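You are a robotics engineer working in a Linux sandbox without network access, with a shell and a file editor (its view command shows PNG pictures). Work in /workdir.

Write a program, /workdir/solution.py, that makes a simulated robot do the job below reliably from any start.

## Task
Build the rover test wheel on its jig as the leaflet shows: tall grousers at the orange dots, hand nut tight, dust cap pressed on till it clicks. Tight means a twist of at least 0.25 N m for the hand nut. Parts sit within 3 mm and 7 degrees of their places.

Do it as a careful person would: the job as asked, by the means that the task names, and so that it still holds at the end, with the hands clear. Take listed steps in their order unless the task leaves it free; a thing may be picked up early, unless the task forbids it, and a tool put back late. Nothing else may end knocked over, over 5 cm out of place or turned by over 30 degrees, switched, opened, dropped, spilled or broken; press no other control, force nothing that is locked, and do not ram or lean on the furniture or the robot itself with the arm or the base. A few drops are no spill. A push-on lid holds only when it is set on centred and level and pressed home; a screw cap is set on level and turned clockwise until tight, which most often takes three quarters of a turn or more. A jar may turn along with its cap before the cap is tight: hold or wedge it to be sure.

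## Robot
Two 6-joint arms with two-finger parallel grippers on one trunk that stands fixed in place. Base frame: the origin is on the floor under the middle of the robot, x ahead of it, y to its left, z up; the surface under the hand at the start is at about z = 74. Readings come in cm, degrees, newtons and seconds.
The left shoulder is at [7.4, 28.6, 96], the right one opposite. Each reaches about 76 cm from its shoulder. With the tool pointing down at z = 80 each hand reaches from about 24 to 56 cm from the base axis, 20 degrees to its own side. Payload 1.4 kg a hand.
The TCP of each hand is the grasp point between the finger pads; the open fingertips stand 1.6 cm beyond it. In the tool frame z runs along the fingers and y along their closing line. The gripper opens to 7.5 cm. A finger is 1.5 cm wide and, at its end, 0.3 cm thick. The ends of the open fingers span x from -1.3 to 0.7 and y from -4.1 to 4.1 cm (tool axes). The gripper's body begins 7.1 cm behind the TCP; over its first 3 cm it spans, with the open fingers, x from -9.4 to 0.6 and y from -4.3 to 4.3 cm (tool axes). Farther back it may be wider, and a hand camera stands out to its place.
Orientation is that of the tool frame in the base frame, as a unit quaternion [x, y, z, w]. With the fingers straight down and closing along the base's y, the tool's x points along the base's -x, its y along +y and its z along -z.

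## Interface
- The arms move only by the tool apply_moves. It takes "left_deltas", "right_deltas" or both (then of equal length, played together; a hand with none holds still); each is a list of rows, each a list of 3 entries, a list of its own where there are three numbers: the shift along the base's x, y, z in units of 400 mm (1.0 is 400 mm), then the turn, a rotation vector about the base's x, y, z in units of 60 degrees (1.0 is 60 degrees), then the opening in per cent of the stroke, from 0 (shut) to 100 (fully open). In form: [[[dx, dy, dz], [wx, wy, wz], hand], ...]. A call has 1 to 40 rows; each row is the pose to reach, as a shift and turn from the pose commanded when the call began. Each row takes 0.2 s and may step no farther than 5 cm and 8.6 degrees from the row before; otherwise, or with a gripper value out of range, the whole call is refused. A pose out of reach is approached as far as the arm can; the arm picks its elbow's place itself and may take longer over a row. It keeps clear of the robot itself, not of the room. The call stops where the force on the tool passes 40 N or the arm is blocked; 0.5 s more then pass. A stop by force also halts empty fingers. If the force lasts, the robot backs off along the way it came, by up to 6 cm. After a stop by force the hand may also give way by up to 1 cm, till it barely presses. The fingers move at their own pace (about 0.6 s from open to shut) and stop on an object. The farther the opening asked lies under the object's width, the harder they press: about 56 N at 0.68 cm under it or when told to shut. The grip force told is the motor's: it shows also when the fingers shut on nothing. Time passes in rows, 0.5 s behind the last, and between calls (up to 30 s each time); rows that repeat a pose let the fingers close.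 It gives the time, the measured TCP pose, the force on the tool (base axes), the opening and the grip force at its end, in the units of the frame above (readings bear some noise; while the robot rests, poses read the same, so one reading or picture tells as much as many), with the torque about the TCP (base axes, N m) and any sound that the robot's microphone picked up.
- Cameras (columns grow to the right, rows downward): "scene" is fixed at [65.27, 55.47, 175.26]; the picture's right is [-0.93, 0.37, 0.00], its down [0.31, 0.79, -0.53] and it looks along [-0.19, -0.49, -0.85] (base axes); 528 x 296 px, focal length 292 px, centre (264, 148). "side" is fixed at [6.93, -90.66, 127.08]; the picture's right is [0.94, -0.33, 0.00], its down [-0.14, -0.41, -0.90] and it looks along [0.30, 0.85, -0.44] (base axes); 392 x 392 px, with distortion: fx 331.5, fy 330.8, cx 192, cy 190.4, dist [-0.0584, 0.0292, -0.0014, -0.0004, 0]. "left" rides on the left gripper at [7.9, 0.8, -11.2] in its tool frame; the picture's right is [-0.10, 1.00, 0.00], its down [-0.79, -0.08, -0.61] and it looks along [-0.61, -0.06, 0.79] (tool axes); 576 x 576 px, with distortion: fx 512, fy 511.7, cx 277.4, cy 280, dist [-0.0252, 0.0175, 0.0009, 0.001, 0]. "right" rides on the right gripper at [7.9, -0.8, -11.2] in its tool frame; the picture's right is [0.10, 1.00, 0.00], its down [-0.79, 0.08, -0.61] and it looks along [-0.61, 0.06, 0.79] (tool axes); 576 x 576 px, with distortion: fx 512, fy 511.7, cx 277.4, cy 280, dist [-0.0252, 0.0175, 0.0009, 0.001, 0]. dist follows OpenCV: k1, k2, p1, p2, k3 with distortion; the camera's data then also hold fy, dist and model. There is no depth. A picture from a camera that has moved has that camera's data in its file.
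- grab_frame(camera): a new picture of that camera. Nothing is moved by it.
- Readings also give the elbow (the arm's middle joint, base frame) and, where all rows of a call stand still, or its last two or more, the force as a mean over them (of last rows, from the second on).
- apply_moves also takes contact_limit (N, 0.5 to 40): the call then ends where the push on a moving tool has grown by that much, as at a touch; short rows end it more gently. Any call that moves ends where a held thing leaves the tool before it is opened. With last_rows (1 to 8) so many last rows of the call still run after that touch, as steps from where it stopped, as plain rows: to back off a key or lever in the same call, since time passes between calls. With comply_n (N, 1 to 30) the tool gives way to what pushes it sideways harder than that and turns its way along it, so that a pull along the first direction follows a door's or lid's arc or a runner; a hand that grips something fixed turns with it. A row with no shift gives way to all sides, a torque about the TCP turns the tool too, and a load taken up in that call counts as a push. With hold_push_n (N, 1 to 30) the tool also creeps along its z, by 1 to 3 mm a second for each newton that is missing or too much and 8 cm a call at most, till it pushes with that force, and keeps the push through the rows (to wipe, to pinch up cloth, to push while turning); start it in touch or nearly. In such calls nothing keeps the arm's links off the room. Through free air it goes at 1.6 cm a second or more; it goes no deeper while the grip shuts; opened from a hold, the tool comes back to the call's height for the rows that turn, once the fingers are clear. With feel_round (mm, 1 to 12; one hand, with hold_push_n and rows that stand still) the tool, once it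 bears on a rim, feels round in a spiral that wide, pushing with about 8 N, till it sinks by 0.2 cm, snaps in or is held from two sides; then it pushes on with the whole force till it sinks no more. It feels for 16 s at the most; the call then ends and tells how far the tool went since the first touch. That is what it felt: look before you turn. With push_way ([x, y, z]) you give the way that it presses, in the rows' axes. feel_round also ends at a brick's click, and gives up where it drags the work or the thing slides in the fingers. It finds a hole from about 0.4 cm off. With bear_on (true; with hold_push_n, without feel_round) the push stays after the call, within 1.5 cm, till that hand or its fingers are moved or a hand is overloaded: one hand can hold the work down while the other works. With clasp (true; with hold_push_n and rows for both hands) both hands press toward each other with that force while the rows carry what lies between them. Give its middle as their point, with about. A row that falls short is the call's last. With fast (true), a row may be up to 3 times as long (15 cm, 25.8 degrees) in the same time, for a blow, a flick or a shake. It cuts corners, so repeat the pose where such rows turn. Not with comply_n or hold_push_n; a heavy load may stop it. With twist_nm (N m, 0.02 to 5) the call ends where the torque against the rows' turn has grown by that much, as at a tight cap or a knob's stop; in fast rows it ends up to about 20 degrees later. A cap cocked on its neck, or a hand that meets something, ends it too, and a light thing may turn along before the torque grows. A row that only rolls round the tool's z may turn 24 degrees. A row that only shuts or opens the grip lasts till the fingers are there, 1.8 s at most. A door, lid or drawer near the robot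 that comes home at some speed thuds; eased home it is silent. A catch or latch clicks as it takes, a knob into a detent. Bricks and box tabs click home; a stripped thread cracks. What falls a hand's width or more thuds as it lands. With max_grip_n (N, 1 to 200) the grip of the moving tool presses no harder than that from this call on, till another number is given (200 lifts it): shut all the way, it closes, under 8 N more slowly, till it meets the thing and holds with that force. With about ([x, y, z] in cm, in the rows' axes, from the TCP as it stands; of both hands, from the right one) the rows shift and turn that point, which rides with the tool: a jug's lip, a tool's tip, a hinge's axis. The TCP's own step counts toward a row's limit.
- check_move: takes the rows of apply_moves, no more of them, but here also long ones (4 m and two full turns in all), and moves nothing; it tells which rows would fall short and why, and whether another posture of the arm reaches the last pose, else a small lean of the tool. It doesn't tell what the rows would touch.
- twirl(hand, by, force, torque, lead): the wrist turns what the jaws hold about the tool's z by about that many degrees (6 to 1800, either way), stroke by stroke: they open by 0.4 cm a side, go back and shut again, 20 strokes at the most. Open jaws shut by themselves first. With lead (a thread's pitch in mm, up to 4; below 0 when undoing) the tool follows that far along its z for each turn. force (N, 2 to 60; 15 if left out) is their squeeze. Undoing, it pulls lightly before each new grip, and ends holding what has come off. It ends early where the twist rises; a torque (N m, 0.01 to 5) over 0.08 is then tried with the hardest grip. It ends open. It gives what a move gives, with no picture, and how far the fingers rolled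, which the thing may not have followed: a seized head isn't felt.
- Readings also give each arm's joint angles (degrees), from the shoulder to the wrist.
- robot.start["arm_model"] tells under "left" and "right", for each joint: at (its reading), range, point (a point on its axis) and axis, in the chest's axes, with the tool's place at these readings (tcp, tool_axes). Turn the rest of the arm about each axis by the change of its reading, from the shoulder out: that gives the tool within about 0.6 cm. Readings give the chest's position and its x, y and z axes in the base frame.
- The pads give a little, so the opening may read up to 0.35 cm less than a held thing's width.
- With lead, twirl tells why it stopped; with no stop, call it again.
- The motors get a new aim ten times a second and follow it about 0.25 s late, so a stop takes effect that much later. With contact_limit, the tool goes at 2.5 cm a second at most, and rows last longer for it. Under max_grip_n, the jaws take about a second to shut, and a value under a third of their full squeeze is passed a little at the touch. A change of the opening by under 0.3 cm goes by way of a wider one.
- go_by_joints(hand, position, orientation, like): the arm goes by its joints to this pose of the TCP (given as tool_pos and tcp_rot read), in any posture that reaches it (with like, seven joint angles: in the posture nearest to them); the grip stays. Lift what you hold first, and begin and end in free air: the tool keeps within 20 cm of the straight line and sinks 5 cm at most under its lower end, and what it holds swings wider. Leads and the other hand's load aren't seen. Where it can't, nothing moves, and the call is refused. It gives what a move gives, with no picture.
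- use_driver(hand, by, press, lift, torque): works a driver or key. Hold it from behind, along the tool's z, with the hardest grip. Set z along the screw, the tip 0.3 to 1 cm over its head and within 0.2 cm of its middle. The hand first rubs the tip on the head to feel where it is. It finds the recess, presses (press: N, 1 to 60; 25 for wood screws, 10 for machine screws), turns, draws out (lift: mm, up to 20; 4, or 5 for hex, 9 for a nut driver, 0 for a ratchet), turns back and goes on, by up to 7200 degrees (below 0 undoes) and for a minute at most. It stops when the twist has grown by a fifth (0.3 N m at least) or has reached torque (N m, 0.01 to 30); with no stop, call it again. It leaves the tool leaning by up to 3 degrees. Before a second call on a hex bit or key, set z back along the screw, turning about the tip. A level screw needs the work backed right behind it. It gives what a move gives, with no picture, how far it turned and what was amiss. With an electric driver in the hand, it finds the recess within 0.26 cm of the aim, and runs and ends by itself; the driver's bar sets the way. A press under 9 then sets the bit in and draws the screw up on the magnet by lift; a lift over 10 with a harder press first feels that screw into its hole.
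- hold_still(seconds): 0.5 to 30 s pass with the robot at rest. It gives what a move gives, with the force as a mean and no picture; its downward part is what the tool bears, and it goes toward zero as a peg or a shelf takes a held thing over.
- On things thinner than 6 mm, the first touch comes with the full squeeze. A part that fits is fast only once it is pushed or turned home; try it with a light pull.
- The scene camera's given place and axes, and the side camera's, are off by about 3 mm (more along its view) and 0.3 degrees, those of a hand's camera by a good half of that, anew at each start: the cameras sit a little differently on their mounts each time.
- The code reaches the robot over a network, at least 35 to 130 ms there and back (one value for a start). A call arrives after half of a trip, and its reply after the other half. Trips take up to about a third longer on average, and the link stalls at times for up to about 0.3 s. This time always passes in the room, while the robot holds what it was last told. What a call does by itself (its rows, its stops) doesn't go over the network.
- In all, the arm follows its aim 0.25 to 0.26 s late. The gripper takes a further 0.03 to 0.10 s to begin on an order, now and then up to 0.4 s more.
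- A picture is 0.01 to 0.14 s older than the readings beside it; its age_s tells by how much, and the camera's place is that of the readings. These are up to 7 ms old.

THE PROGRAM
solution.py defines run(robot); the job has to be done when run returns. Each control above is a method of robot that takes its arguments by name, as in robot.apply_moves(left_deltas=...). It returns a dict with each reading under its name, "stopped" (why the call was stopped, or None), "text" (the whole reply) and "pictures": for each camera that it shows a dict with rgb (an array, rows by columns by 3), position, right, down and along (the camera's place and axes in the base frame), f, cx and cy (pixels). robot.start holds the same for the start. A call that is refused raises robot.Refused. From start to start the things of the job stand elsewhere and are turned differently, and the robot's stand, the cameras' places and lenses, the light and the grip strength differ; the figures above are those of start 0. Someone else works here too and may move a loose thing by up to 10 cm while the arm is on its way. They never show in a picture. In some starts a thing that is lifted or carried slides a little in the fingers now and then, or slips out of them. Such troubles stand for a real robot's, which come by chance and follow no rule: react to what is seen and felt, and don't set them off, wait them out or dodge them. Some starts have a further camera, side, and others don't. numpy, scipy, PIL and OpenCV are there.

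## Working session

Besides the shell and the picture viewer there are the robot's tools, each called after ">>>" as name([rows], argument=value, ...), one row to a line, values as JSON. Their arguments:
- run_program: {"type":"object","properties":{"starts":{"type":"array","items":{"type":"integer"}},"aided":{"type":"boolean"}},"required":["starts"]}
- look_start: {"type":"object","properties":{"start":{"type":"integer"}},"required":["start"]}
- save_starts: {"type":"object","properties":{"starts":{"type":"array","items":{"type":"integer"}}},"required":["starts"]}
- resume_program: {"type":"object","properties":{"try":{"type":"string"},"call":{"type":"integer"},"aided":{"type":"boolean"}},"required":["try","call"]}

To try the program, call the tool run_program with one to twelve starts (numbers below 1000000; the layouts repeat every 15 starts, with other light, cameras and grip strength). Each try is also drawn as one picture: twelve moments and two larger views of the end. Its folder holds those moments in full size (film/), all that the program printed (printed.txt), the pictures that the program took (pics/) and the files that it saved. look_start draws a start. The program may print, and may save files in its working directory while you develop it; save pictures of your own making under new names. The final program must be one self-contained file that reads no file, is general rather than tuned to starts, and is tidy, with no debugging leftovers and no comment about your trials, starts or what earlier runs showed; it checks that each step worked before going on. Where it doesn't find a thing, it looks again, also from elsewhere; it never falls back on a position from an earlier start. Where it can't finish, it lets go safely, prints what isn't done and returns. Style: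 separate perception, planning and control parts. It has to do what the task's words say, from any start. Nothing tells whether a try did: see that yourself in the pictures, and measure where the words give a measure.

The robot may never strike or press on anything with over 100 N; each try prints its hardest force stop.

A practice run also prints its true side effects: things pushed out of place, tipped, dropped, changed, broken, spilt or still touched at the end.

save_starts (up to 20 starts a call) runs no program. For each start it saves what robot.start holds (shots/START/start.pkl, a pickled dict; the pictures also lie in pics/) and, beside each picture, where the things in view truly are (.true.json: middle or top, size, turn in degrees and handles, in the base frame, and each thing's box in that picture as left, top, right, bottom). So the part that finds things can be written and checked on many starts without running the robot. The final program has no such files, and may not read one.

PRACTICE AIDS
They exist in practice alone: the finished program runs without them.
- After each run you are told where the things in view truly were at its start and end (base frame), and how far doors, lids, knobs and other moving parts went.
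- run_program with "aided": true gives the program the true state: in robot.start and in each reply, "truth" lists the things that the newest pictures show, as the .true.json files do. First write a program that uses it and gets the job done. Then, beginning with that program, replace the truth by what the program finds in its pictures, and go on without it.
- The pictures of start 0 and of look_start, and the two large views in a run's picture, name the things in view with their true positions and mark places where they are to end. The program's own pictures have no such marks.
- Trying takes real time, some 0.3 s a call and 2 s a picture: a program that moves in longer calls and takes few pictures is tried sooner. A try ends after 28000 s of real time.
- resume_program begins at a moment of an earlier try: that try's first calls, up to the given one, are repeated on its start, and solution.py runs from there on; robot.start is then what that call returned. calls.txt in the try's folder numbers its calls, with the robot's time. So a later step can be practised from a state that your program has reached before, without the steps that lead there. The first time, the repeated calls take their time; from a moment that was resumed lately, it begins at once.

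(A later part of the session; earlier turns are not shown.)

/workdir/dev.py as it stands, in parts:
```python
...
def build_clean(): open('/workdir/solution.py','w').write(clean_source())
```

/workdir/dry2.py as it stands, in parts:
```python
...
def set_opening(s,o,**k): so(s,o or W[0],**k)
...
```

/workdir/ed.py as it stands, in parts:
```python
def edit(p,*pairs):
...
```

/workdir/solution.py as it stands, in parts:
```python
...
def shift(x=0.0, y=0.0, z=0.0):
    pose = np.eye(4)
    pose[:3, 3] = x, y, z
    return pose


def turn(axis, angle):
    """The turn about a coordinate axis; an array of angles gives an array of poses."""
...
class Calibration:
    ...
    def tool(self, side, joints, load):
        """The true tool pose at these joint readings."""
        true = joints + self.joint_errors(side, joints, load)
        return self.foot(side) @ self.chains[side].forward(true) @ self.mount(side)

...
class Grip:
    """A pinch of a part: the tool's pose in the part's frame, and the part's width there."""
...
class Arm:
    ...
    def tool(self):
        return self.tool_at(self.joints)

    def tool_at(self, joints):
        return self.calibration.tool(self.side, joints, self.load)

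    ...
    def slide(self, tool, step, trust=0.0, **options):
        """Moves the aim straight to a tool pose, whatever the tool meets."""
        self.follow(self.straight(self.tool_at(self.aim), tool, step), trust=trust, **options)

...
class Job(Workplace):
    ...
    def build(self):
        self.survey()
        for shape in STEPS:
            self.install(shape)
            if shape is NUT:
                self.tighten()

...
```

```bash
cd /workdir && cat src/f_planning.py | sed -n 300,580p
```

```text
        return views[0]

    def best_stroke(self):
        """The arm and the grip that turn the nut farthest at one go, with its yaws before and after."""
        yaws, options = np.arange(0, 360, 4.0), []
        ignore = [self.bench.jig, *self.bench.find(NUT, self.bench.mounted)]
        for arm, grip in itertools.product(self.arms, grips_for(NUT, 0)):
            tools = shift(*self.bench.jig.pose[:3, 3]) @ turn(Z, yaws) @ grip.pose
            free = np.isfinite(self.pose_costs(arm, tools, grip.opening, (NUT_Z - 0.4, STUD_TOP + 1), ignore))
            runs = [np.cumprod(np.roll(free, -k - 1)[::-1]).sum() for k in range(len(yaws))]
            first, span = yaws[np.argmax(runs)], 4.0 * (max(runs) - 1)
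            spare = max(4.0, (span - 140) / 2)
            options.append((min(span, 150) - 60 * grip.cost, arm, grip, first - spare, first - span + spare))
        _, arm, grip, first, last = max(options, key=lambda option: option[0])
        if first - last < 20:
            raise Trouble("no hand can turn the nut")
        return arm, grip, first, last

    # ----- transfers

    def openness(self, points, cap, ignore=()):
        """How far points of the mat are from all that stands on it, up to the cap."""
        things = [thing for thing in self.bench.things + self.bench.fittings if thing not in ignore]
        posts = np.stack([np.c_[points[:, :2], np.full(len(points), MAT_Z + z)] for z in (0.2, 1.5, 4.0)], 1)
        return least_distances(posts, 0.0, things, cap)

    def free_spots(self, clear, ignore=()):
        """A few places on the mat that are this far from everything."""
        points = self.bench.chart.points[::4, ::4].reshape(-1, 2)
        points = points[self.bench.off_mat(points) < -3.5]
        room = self.openness(points, clear + 4, ignore)
        spots = []
        for wish in ((30, 0), (37, 17), (37, -17), (40, 32), (40, -32)):
            score = np.where(room > clear, room - 0.25 * norm(points - wish, axis=1), -np.inf)
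            if np.isfinite(score.max()) and all(norm(points[score.argmax()] - spot) > 4 for spot in spots):
                spots.append(points[score.argmax()])
        return spots

    def source(self, thing):
        """The place from which a loose part is taken; it may lie under the wheel's rim."""
        corners = transform(inv(self.bench.jig.pose) @ thing.pose, thing.shape.corners)
        under = (norm(corners[:, :2], axis=1) < WHEEL_RADIUS + 1) & (corners[:, Z] < DRUM_Z)
        return Place(thing.pose, 4.0, thing, sheltered=under.any() and self.bench.landmark is not self.bench.jig)

    def stages(self, shape, stance, ignore=()):
        """Places on the mat where a part can be set down to be taken up anew."""
        return [Place(shift(x, y, MAT_Z) @ rest, 3.0)
                for x, y in self.free_spots(shape.radius + 1.5, ignore) for rest in shape.rests(stance, 20)]

    def place_costs(self, arm, shape, grips, places, ignore=()):
        """For each grip and place: the cost of the best of the part's symmetries, and the tool there."""
        local = shape.symmetries @ np.array([grip.pose for grip in grips])[:, None]
        tools = np.array([place.pose for place in places])[:, None] @ local[:, None]
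        rises = np.array([place.rise for place in places])[:, None, None] * (0, 0.4, 1)
        openings = np.array([grip.opening for grip in grips])[:, None, None]
        costs = self.pose_costs(arm, tools, openings, rises, ignore, [[place.sheltered] for place in places])
        return (costs.min(2) + [place.cost for place in places],
                local[np.arange(len(grips))[:, None], costs.argmin(2)])

    def blindness(self, arm, shape, places, tools):
        """The cost of a poor view of the seats: a hand that leans back hides them, and a low camera misjudges depth."""
        poses = np.array([place.pose for place in places])
        tools = poses @ tools
        sight = unit((tools @ arm.camera)[..., :3, 3] - transform(poses, [shape.middle])[:, 0])
        costs = np.maximum(4 * tools[..., Z, X] - 0.5, 0) + np.maximum(25 - np.arcsin(sight[..., Z]) / RAD, 0) / 8
        return costs * [place.seat is not None for place in places]

    def transfers(self, shape, stance, sources, targets, ignore=()):
        """The cheapest transfer from each source to each target; None where there is none."""
        table = [[None] * len(targets) for _ in sources]
        for arm in self.arms if sources and targets else ():
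            grips = grips_for(shape, stance)
            if sources[0].thing:
                found = [self.place_costs(arm, shape, grips, [source], [source.thing]) for source in sources]
                take, taken = (np.concatenate(part, 1) for part in zip(*found))
                usable = np.flatnonzero(np.isfinite(take).any(1))
                if not len(usable):
                    continue
                grips, take, taken = [grips[k] for k in usable], take[usable], taken[usable]
                give, put = self.place_costs(arm, shape, grips, targets, ignore)
            else:
                give, put = self.place_costs(arm, shape, grips, targets, ignore)
                usable = np.flatnonzero(np.isfinite(give).any(1))
                if not len(usable):
                    continue
                grips, give, put = [grips[k] for k in usable], give[usable], put[usable]
                take, taken = self.place_costs(arm, shape, grips, sources, ignore)
            own = np.array([grip.cost for grip in grips])
            blind = self.blindness(arm, shape, targets, put)
            totals = (take + own[:, None])[:, :, None] + (give + blind)[:, None, :]
            for s, t in zip(*np.nonzero(np.isfinite(totals.min(0)))):
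                g = totals[:, s, t].argmin()
                if table[s][t] is None or totals[g, s, t] < table[s][t].cost:
                    table[s][t] = Transfer(totals[g, s, t], arm, grips[g], sources[s], taken[g, s],
                                           targets[t], put[g, t])
        return table

    def by_stages(self, source, targets):
        """The first transfer of the cheapest way over one or two stages, and that way's cost."""
        shape, ignore = source.thing.shape, [source.thing]
        stance = shape.stance_of(source.pose)
        upright = self.stages(shape, 0, ignore)
        onward = costs_of(self.transfers(shape, 0, upright, targets, ignore), targets).min(1, initial=np.inf)
        if stance and shape in GROUSERS:
            # A lying grouser gives little hold, so it is stood up near by, even if it has to be moved again.
            onward = np.minimum(onward, onward.min(initial=np.inf) + self.STAGING_COST)
            onward += [distance(place.pose, source.pose) / 12 for place in upright]
        upright, onward = [place for place, cost in zip(upright, onward) if cost < np.inf], onward[onward < np.inf]
        first = self.transfers(shape, stance, [source], upright, ignore)[0]
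        totals = costs_of([first], upright)[0] + onward + self.STAGING_COST
        if totals.min(initial=np.inf) == np.inf and upright:
            # A round part that is upside down goes by way of its rim.
            halfway = stance if shape in GROUSERS else min(stance, 1)
            between = self.stages(shape, halfway, ignore)
            second = costs_of(self.transfers(shape, halfway, between, upright, ignore), upright)
            first = self.transfers(shape, stance, [source], between, ignore)[0]
            totals = costs_of([first], between)[0] + (second + onward).min(1) + 2 * self.STAGING_COST
        return (first[totals.argmin()], totals.min()) if totals.min(initial=np.inf) < np.inf else (None, np.inf)

    def toward(self, seats):
        """The next pick and place that brings a loose part toward one of these seats, or None."""
        shape, jig = seats[0].shape, self.bench.jig.pose
        targets = [Place(shift(z=drop) @ jig @ seat.pose, seat.clear - drop, seat=seat, drop=drop)
                   for seat in seats for drop in seat.drops]
        sources = [self.source(thing) for thing in self.bench.find(shape)]
        upright = [source for source in sources if shape.stance_of(source.pose) == 0]
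        table = self.transfers(shape, 0, upright, targets)
        costs = costs_of(table, targets)
        pairs = zip(*linear_sum_assignment(np.minimum(costs, 2 * self.STAGING_COST + 1)))
        direct = min((table[s][t] for s, t in pairs if table[s][t]), key=lambda move: move.cost, default=None)
        if direct and direct.cost < self.STAGING_COST + 1.5:
            return direct
        for source in sorted(sources, key=lambda source: source not in upright):
            staged, cost = self.by_stages(source, targets)
            if staged:
                return direct if direct and direct.cost < cost else staged
        return direct

    def clearing(self, shape):
        """A pick and place that takes a small part away from beside a part of this shape, or None."""
        pairs = [(norm(thing.middle - other.middle) - shape.radius, other) for thing in self.bench.find(shape)
                 for other in self.bench.loose if other is not thing and other.shape.colour]
        for _, other in sorted((pair for pair in pairs if pair[0] < 8), key=lambda pair: pair[0]):
            stance = other.shape.stance_of(other.pose)
            stages = self.stages(other.shape, stance)
            moves = self.transfers(other.shape, stance, [self.source(other)], stages, [other])[0]
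            if any(moves):
                return min(filter(None, moves), key=lambda move: move.cost)
        return None

    def ways_out(self, thing):
        """The directions in which a crowded part can slide over the mat, each with the room that it gains."""
        corners = transform(thing.pose, np.unique(thing.shape.corners.round(1), axis=0))
        if abs(corners[:, Z].min() - MAT_Z) > 0.7:
            return []
        ways = turn(Z, np.arange(0, 360, 15))[:, :3, X]
        slides = ways[:, None] * np.linspace(0, Shove.LENGTH, 4)[:, None]
        swept = (slides[:, 1:, None] + corners).reshape(len(ways), -1, 3)
        free = least_distances(swept, 0.0, [other for other in self.bench.obstacles() if other is not thing], 1.0) > 0
        before, after = (self.openness(thing.middle + slides[:, k], 7.0, [thing]) for k in (0, -1))
        good = free & (after > before + 0.5) & (self.bench.off_mat(thing.middle + slides[:, -1]) < -2)
        return list(zip(ways[good], (after - before)[good]))

    def shoving(self, shape):
        """A push that takes a crowded part of this shape into the open, or None."""
        grips = [Grip((0, 0, 0), heading, tilt, 0.0) for heading in range(0, 360, 20) for tilt in TILTS[::2]]
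        poses, shoves = np.array([grip.pose for grip in grips]), []
        for thing, arm in itertools.product(self.bench.find(shape), self.arms):
            source, corners = self.source(thing), transform(thing.pose, shape.corners)
            for way, gain in self.ways_out(thing):
                x, y, _ = thing.middle + way * (((corners - thing.middle) @ way).min() - 1.1)
                starts, slide = shift(x, y, corners[:, Z].min()) @ poses, way * (Shove.LENGTH + 0.7)
                # The flat of a finger pushes best.
                costs = [grip.cost for grip in grips] - np.abs(poses[:, :3, Y] @ way) - gain / 2
                for share, rises, ignore in ((0, (0, 1.6, 4), []), (0.5, (0,), [thing]), (1, (0, 1.6, 4), [thing])):
                    live = np.isfinite(costs)
                    tools = shift(*slide * share) @ starts[live]
                    costs[live] += self.pose_costs(arm, tools, 0.0, rises, ignore, source.sheltered and not share) / 2
                best, taken = costs.argmin(), inv(thing.pose) @ starts
                if np.isfinite(costs[best]):
                    target = Place(shift(*slide) @ thing.pose, 4.0)
                    shoves.append(Shove(costs[best], arm, grips[best], source, taken[best], target, taken[best]))
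        return min(shoves, key=lambda shove: shove.cost, default=None)

    def shun(self, move):
        """Keeps later transfers away from the tool pose at which this one has failed."""
        pose = move.target.pose @ move.put if move.arm.held else move.source.thing.pose @ move.taken
        self.shunned.append((move.arm.side, pose))

    def refuge(self, move):
        """A pose at which the held part of a failed transfer can be set down."""
        shape = move.source.thing.shape
        places = self.stages(shape, shape.stance_of(move.origin)) if shape.colour else []
        if places:
            costs, tools = self.place_costs(move.arm, shape, [move.grip], places)
            costs = costs[0] + [distance(place.pose, move.origin) / 50 for place in places]
            if np.isfinite(costs.min()):
                return places[costs.argmin()].pose @ tools[0, costs.argmin()] @ inv(move.grip.pose)
        return move.origin

    def resting_tool(self, arm, grip, goal):
        """The tool pose that sets the held part down at the goal, as nearly level as the room allows."""
        corners = arm.held.shape.corners
        for share in (0.0, 0.3, 0.6, 1.0):
            tool = blend(goal @ inv(arm.held.pose), goal @ grip.pose, share)
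            gap = transform(tool @ arm.held.pose, corners)[:, Z].min() - transform(goal, corners)[:, Z].min()
            tool = shift(z=-gap) @ tool
            if self.room_at(arm, tool, grip.opening) > -0.3:
                return tool
        return shift(z=max((tool - goal @ grip.pose)[Z, 3], 0.0)) @ goal @ grip.pose

    def next_transfer(self, seats):
        """The next pick and place on the way to one of these seats, with less room if need be; or None."""
        shape = seats[0].shape
        move = self.toward(seats)
        if move is None and self.shunned:
            self.shunned = []
            move = self.toward(seats)
        usual = self.least_room
        for self.least_room in (0.05, -0.2):
            move = move or self.toward(seats) or self.clearing(shape) or self.shoving(shape)
        self.least_room = usual
        return move


class Lookout:
    """Picks camera poses that show the bench bit by bit, and then again from other sides."""

    def __init__(self, planner):
        self.bench, self.points = planner.bench, planner.bench.zone_points(2.0, MAT_Z + 1.5)
        options = [self.options(planner, arm) for arm in planner.arms]
        self.arms = np.repeat(planner.arms, [len(tools) for tools, _, _ in options])
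        self.tools, self.joints, self.sees = (np.concatenate(part) for part in zip(*options))
        self.fresh = np.ones(len(self.tools))

    def options(self, planner, arm):
        """An arm's poses over the bench, their joints, and which points each shows clear of the fingers."""
        grid = itertools.product(range(-80, 81, 10), (18, 24, 30, 36, 42), (98, 107), range(-60, 61, 30), (-10, 5, 20))
        foot = shift(*arm.chain.base[:2, 3])
        tools = np.array([foot @ turn(Z, bearing) @ shift(reach, 0, z) @ turn(Z, heading) @ turn(Y, tilt) @ DOWN
                          for bearing, reach, z, heading, tilt in grid])
        tools = tools[(arm.chain.slack(arm.joints_for(tools)) > 6) & (tools[:, Y, 3] * SIDES[arm.side] > -10)]
        tools = tools[planner.room(arm, arm.joints_for(tools), STROKE, cap=4.0) > 3.0]
        view = arm.first_view
        clear = np.pad(~view.blocked()[1:-1, 1:-1], 1)
        margins = cv2.distanceTransform(np.uint8(clear), cv2.DIST_L2, 3)
        local = transform(inv(tools @ arm.camera), self.points)
        margins = view.sample(margins, view.project(transform(view.pose, local)))
        sees = (margins * local[..., Z] / view.focal[0] > 2.8) & (norm(local, axis=2) < 50)
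        return tools, arm.joints_for(tools), sees

    def behind_wheel(self):
        """For each pose and point, whether the drum on the jig is in the way."""
        eyes = (self.tools @ [arm.camera for arm in self.arms])[:, None, :3, 3]
        hidden = np.zeros(self.sees.shape, bool)
        for drum, z in itertools.product(self.bench.find(DRUM, self.bench.mounted), np.linspace(0, DRUM_HEIGHT, 3)):
            share = (drum.pose[Z, 3] + z - self.points[:, Z:]) / (eyes - self.points)[..., Z:]
            hidden |= norm((self.points + share * (eyes - self.points) - drum.middle)[..., :2], axis=-1) < 9.5
        return hidden

    def tour(self, place=None):
        """Arms and their poses, without end; they look round the place at first, if one is given."""
        need = np.ones(len(self.points))
        if place is not None:
            need += 50 * np.exp(-(norm(self.points[:, :2] - place[:2], axis=1) / 10) ** 2)
        sees, same_arm = self.sees & ~self.behind_wheel(), np.ones(len(self.tools), bool)
        while True:
            ways = norm(self.joints - [arm.joints for arm in self.arms], axis=1) + 500 * ~same_arm
            best = int(np.argmax(sees @ need * self.fresh / (1 + ways / 400)))
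            same_arm = self.arms == self.arms[best]
            need[sees[best]] *= 0.08
            self.fresh *= 1 - 0.8 * same_arm * np.exp(-(norm(self.joints - self.joints[best], axis=1) / 25) ** 2)
            yield self.arms[best], self.tools[best]


def costs_of(table, targets):
    return np.reshape([move.cost if move else np.inf for row in table for move in row], (len(table), len(targets)))
```

```bash
cd /workdir && cat src/g_control.py; cat ed.py; cat dry2.py
```

```text
# ======================================================================================
# Control
# ======================================================================================

class Stopped(Trouble):
    """The robot ended a move early."""


class Link:
    """The connection to the robot, with its latest readings and all that it has heard."""

    def __init__(self, robot):
        self.robot, self.readings, self.sounds = robot, dict(robot.start), []

    def call(self, name, **arguments):
        try:
            reply = getattr(self.robot, name)(**arguments)
        except self.robot.Refused as refusal:
            raise Trouble(f"the robot refused: {refusal}") from refusal
        self.readings.update(reply)
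        self.sounds += re.findall(r"\w+", str(reply.get("heard") or ""))
        return reply

    @property
    def clicked(self):
        """Whether something has clicked home and not popped off again."""
        sounds = [sound for sound in self.sounds if sound in ("click", "snap", "pop")]
        return bool(sounds) and sounds[-1] != "pop"

    def picture(self, camera):
        return self.call("grab_frame", camera=camera)["pictures"][camera]


class Arm:
    """Moves one arm to true poses, in spite of its reading errors, its friction and its softness.

    Each joint is a spring between its command and its place. The command leads the joint by the
    friction, on the side toward which it moves, and by the sag under the load. A move ends with a
    run-up in which every joint turns the same way as in the descent that may follow.
    """

    COMPLIANCE = np.array([0.72, 0.72, 0.72, 5.7, 5.7, 5.7])
    FRICTION = np.array([0.15, 0.38, 0.25, 0.25, 0.3, 0.17])
    RUN_UP, RUN_UP_HEIGHT = np.array([0.55, 0.3, 0.0, 0.0, 0.5, 0.5]), 0.6
    EASING = (0.0, 0.0, 0.2, 0.45, 0.68, 0.86, 0.96, 1.0)
    ROW_LENGTH, ROW_TURN, MOST_ROWS = 4.2, 7.5, 40

    def __init__(self, link, side, calibration):
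        self.link, self.side, self.calibration = link, side, calibration
        self.chain = calibration.chains[side]
        self.command, self.aim, self.ways = self.joints, self.joints, np.zeros(6)
        self.asked_opening, self.held, self.bearing, self.pressing = STROKE, None, False, 0.0
        picture = link.robot.start["pictures"][side]
        self.camera = inv(self.pose_as_read) @ View(picture).pose
        self.first_view = HandView(picture, side, self.joints, self.camera, STROKE, self.load)

    def reading(self, name):
        return self.link.readings[f"{self.side}_{name}"]

    @property
    def pose_as_read(self):
        return pose_from(Rotation.from_quat(self.reading("tcp_rot")).as_matrix(), self.reading("tool_pos"))

    @property
    def joints(self):
        return self.chain.inverse(self.pose_as_read)

    @property
    def opening(self):
        return float(self.reading("grip_width"))

    @property
    def load(self):
        """Where, in the tool frame, the hand bears a weight, and that weight less what it presses down with."""
        if not self.held:
            return PAD, -self.pressing
        return self.held.middle, 9.81 * self.held.shape.weight * self.bearing - self.pressing

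    @property
    def tool(self):
        return self.tool_at(self.joints)

    def tool_at(self, joints):
        return self.calibration.tool(self.side, joints, self.load)

    def joints_for(self, tool):
        return self.calibration.joints(self.side, tool, self.load)

    def reachable(self, tools):
        joints = self.joints_for(np.asarray(tools))
        if self.chain.slack(joints).min() < 0.5:
            raise Trouble(f"a pose is out of the {self.side} arm's reach")
        return joints

    def look(self):
        """A picture from the hand's camera, placed as well as is known."""
        view = HandView(self.link.picture(self.side), self.side, self.joints, self.camera, self.opening, self.load)
        self.calibration.move_on(self.side, view.joints)
        self.calibration.place(view)
        return view

    # ----- rows

    def efforts(self, path, lengths, turn_limit):
        """How many rows each step of a path of joints takes."""
        poses = self.chain.forward(path)
        steps = inv(poses[:-1]) @ poses[1:]
        turns = Rotation.from_matrix(steps[:, :3, :3]).magnitude() / RAD
        return np.maximum(norm(steps[:, :3, 3], axis=1) / lengths, turns / turn_limit)

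    def timed(self, path, lengths):
        """Rows along a path of joints, no longer than the lengths given for its points."""
        lengths = np.broadcast_to(np.minimum(lengths, self.ROW_LENGTH), len(path))[1:]
        efforts = np.maximum(self.efforts(path, lengths, np.minimum(self.ROW_TURN, 3 * lengths)),
                             np.abs(np.diff(path, axis=0)).max(1) / np.clip(3 * lengths, 4, 10))
        total = np.append(0, np.cumsum(efforts + 1e-9))
        marks = np.linspace(0, total[-1], 1 + math.ceil(total[-1]))[1:]
        return list(np.transpose([np.interp(marks, total, column) for column in path.T]))

    def straight(self, start, end, step):
        """Rows along a straight line of the tool, the last step shorter."""
        way = max(distance(start, end), norm(offset(inv(start) @ end)[3:]) / 6)
        count = max(1, math.ceil(way / step))
        shares = [(k + 1) / count for k in range(count - 1)] + ([1 - 0.3 / count] if way > 0.8 else []) + [1.0]
        return list(self.reachable([blend(start, end, share) for share in shares]))

    def lead(self, joints):
        point, weight = self.load
        return self.ways * self.FRICTION + self.COMPLIANCE * self.chain.torques(joints, point, (0, 0, weight))

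    def send(self, commands, opening=None, **options):
        """Sends joint commands as rows. Gives why the robot stopped, or None."""
        path = np.vstack([self.command, commands])
        counts = np.ceil(self.efforts(path, 4.8, 8.3) + 1e-9).astype(int)
        commands = np.vstack([np.linspace(a, b, count + 1)[1:] for a, b, count in zip(path, path[1:], counts)])
        self.asked_opening = self.asked_opening if opening is None else float(np.clip(opening, 0, STROKE))
        for first in range(0, len(commands), self.MOST_ROWS):
            some = commands[first:first + self.MOST_ROWS]
            start, poses = self.chain.forward(self.command), self.chain.forward(some)
            turns = Rotation.from_matrix(poses[:, :3, :3] @ start[:3, :3].T).as_rotvec(degrees=True)
            rows = [[((pose - start)[:3, 3] / 40).tolist(), (spin / 60).tolist(), 100 * self.asked_opening / STROKE]
                    for pose, spin in zip(poses, turns)]
            reply = self.link.call("apply_moves", **{f"{self.side}_deltas": rows}, **options)
            self.command = some[-1]
            stopped = reply["stopped"] or ("out of reach" if "out of reach" in reply["text"] else None)
            if stopped:
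                self.command, self.aim, self.pressing = self.joints, self.joints, 0.0
                self.held = None if "left the tool" in stopped else self.held
                return stopped
        return None

    def follow(self, rows, opening=None, trust=1.0, **options):
        """Takes the joints through the rows. In free air, what is missed at the end is trusted to last."""
        commands = []
        for row in rows:
            self.ways = np.where(np.abs(row - self.aim) > 0.03, np.sign(row - self.aim), self.ways)
            self.aim = row
            commands.append(row + self.lead(row))
        stopped = self.send(commands, opening, **options)
        if stopped:
            raise Stopped(f"the {self.side} arm was stopped: {stopped}")
        self.command = self.command + trust * (self.joints - self.aim)

    # ----- moves

    def go(self, goal, path=None, lengths=2.0, opening=None, onward=(), trust=1.0):
        """Goes along the path, if one is given, to the goal joints, and on through the onward ones."""
        down = self.chain.inverse(shift(z=-0.2) @ self.chain.forward(goal)) - goal
        start = goal - down * self.RUN_UP_HEIGHT / 0.2 - np.where(down < -0.002, -1, 1) * self.RUN_UP
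        path = np.linspace(self.joints, goal, 5) if path is None else path
        rows = self.timed(path + (start - goal) * np.linspace(0, 1, len(path))[:, None] ** 3, lengths)
        rows += [start + share * (goal - start) for share in self.EASING[2 * bool(len(onward)):]]
        self.follow(rows + list(onward), opening, trust)

    def slide(self, tool, step, trust=0.0, **options):
        """Moves the aim straight to a tool pose, whatever the tool meets."""
        self.follow(self.straight(self.tool_at(self.aim), tool, step), trust=trust, **options)

    def lift(self, height, sheltered=False):
        """Goes up, as far as the arm reaches."""
        tool = self.tool
        way = way_up(tool, sheltered)
        joints = self.joints_for(np.array([shift(*way * z) @ tool for z in np.linspace(0, height, 8)]))
        joints = joints[np.cumprod(self.chain.slack(joints) > 1) > 0]
        if len(joints) > 1:
            self.follow(self.timed(joints, np.linspace(0.6, 3.0, len(joints))), trust=0.5)

    def set_opening(self, opening, **options):
        self.send([self.command], opening, **options)

    def press(self, force):
        """Presses straight down with a force, or stops pressing. Tells whether it got that far."""
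        commands = []
        for self.pressing in np.linspace(self.pressing, force, 2 + int(abs(force - self.pressing) / 2))[1:]:
            commands.append(self.aim + self.lead(self.aim))
        return not self.send(commands)

    def twist(self, point):
        """The torque (N m) with which the hand turns clockwise about an upright line through the point."""
        lever = (self.tool[:3, 3] - point) / 100
        return self.reading("ft_torque")[Z] + np.cross(lever, self.reading("ft_force"))[Z]

    def set_bearing(self, bearing):
        """Takes the held part's weight over, or hands it over, with the tool where it is."""
        self.bearing = bearing
        self.follow([self.joints] * 2, trust=0.0)
def edit(p,*pairs):
    p='/workdir/src/'+[f for f in sorted(__import__('os').listdir('/workdir/src')) if f.startswith(p)][0]
    s=open(p).read()
    for a,b in pairs:
        if isinstance(a,tuple): i=s.index(a[0]); j=s.index(a[1],i) if a[1] else len(s); s=s[:i]+b+s[j:]; continue
        assert s.count(a)==1,(p,a,s.count(a))
        s=s.replace(a,b)
    open(p,'w').write(s)
import sys
sys.argv=['x']; exec(open('/workdir/dry.py').read().split("if __name__")[0])
ECHO=False; note=lambda *a:print(*a) if 'TROUBLE' in str(a[0]) else None
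Eyes.sight_kind=lambda s,v,shape,near=None: s.bench.find(shape)
Eyes.sight_held=lambda *a:True; Eyes.sight_wheel=lambda *a:True; Eyes.sight_holders=lambda *a:None; Eyes.sight_seated=lambda *a:0.0
so=Arm.set_opening
W=[0]
def set_opening(s,o,**k): so(s,o or W[0],**k)
Arm.set_opening=set_opening
pk=Job.pick
def pick(s,m): W[0]=m.grip.width; pk(s,m)
Job.pick=pick
fo=Arm.follow; N=[0]
def follow(s,rows,opening=None,trust=1.0,**k):
    if 'twist_nm' in k:
        N[0]+=1
        if N[0]%6==0: fo(s,rows[:3]); raise Stopped('twist')
    fo(s,rows,opening,trust,**k)
Arm.follow=follow
Arm.twist=lambda s,p: (N.append(0),0.1 if N[0]%6 else .1*(len(N)%12))[1]
pr=Arm.press; S=[0]
Arm.press=lambda s,f:(pr(s,f),f>10 and s.link.sounds.append("snap"))[0]
for s in (0,1):
    job=make(s); t0=time.process_time()
    try:
        job.survey=lambda *a,**k:None; job.build(); job.withdraw(); print(job.report())
    except Trouble as e: print(e)
    print(s,job.link.robot.t,time.process_time()-t0)
```

```bash
cd /workdir && python - <<'E'
from ed import edit
edit('h',('''        if grip.press and not globals().get("OLD"):
            # The lower fingertip rises as it closes in, so it is put down on the floor again just short of the part.
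            arm.set_opening(grip.width + 0.5)
            arm.slide(shift(z=-grip.press) @ arm.tool_at(arm.aim), grip.press)
''','''        if grip.press:
            # The lower fingertip rises as it closes in, so it is put down on the floor again just short of the part.
            arm.set_opening(grip.width + 0.5)
            arm.touch_down(grip.press)
'''))
edit('g',('''    def lift(self, height, sheltered=False):
''','''    def touch_down(self, step, most=3):
        """Sinks step by step, till the tool rests on something."""
        for _ in range(most):
            height = self.tool[Z, 3]
            self.slide(shift(z=-step) @ self.tool_at(self.aim), step)
            if height - self.tool[Z, 3] < 0.7 * step:
                return

    def lift(self, height, sheltered=False):
'''))
edit('f',('''            grips.append(Grip((length / 2, along, -0.15), 90 * sign, tilt, length, frame=turn(X, 90), press=0.3))
''','''            # A hand that leans back has less of the flat blade between its fingertips.
            point, cost = (length / 2, along, -0.15), max(tilt, 0) / 40
            grips.append(Grip(point, 90 * sign, tilt, length, cost, frame=turn(X, 90), press=0.3))
'''))
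E
python -c "import dev; dev.build()" && timeout 500 python dry2.py; python -c "import dev; dev.build_clean()"; python -m py_compile solution.py && grep -n "globals(\|OLD\b\|note(\|truly" solution.py; awk 'length>120' solution.py | wc -l; wc -l solution.py; rm -rf /tmp/src_030; cp -r src /tmp/src_030; cp solution.py /tmp/solution_030_clean.py
```

```text
The wheel is built: the hand nut bore 0.60 N m and the dust cap clicked.
0 466.00000000000034 20.698442007999997
The wheel is built: the hand nut bore 0.60 N m and the dust cap clicked.
1 516.8000000000004 19.925599119
918:# Perception: where the hands truly are
978:        """The joint readings at which the tool is truly at this pose."""
0
2872 solution.py
```

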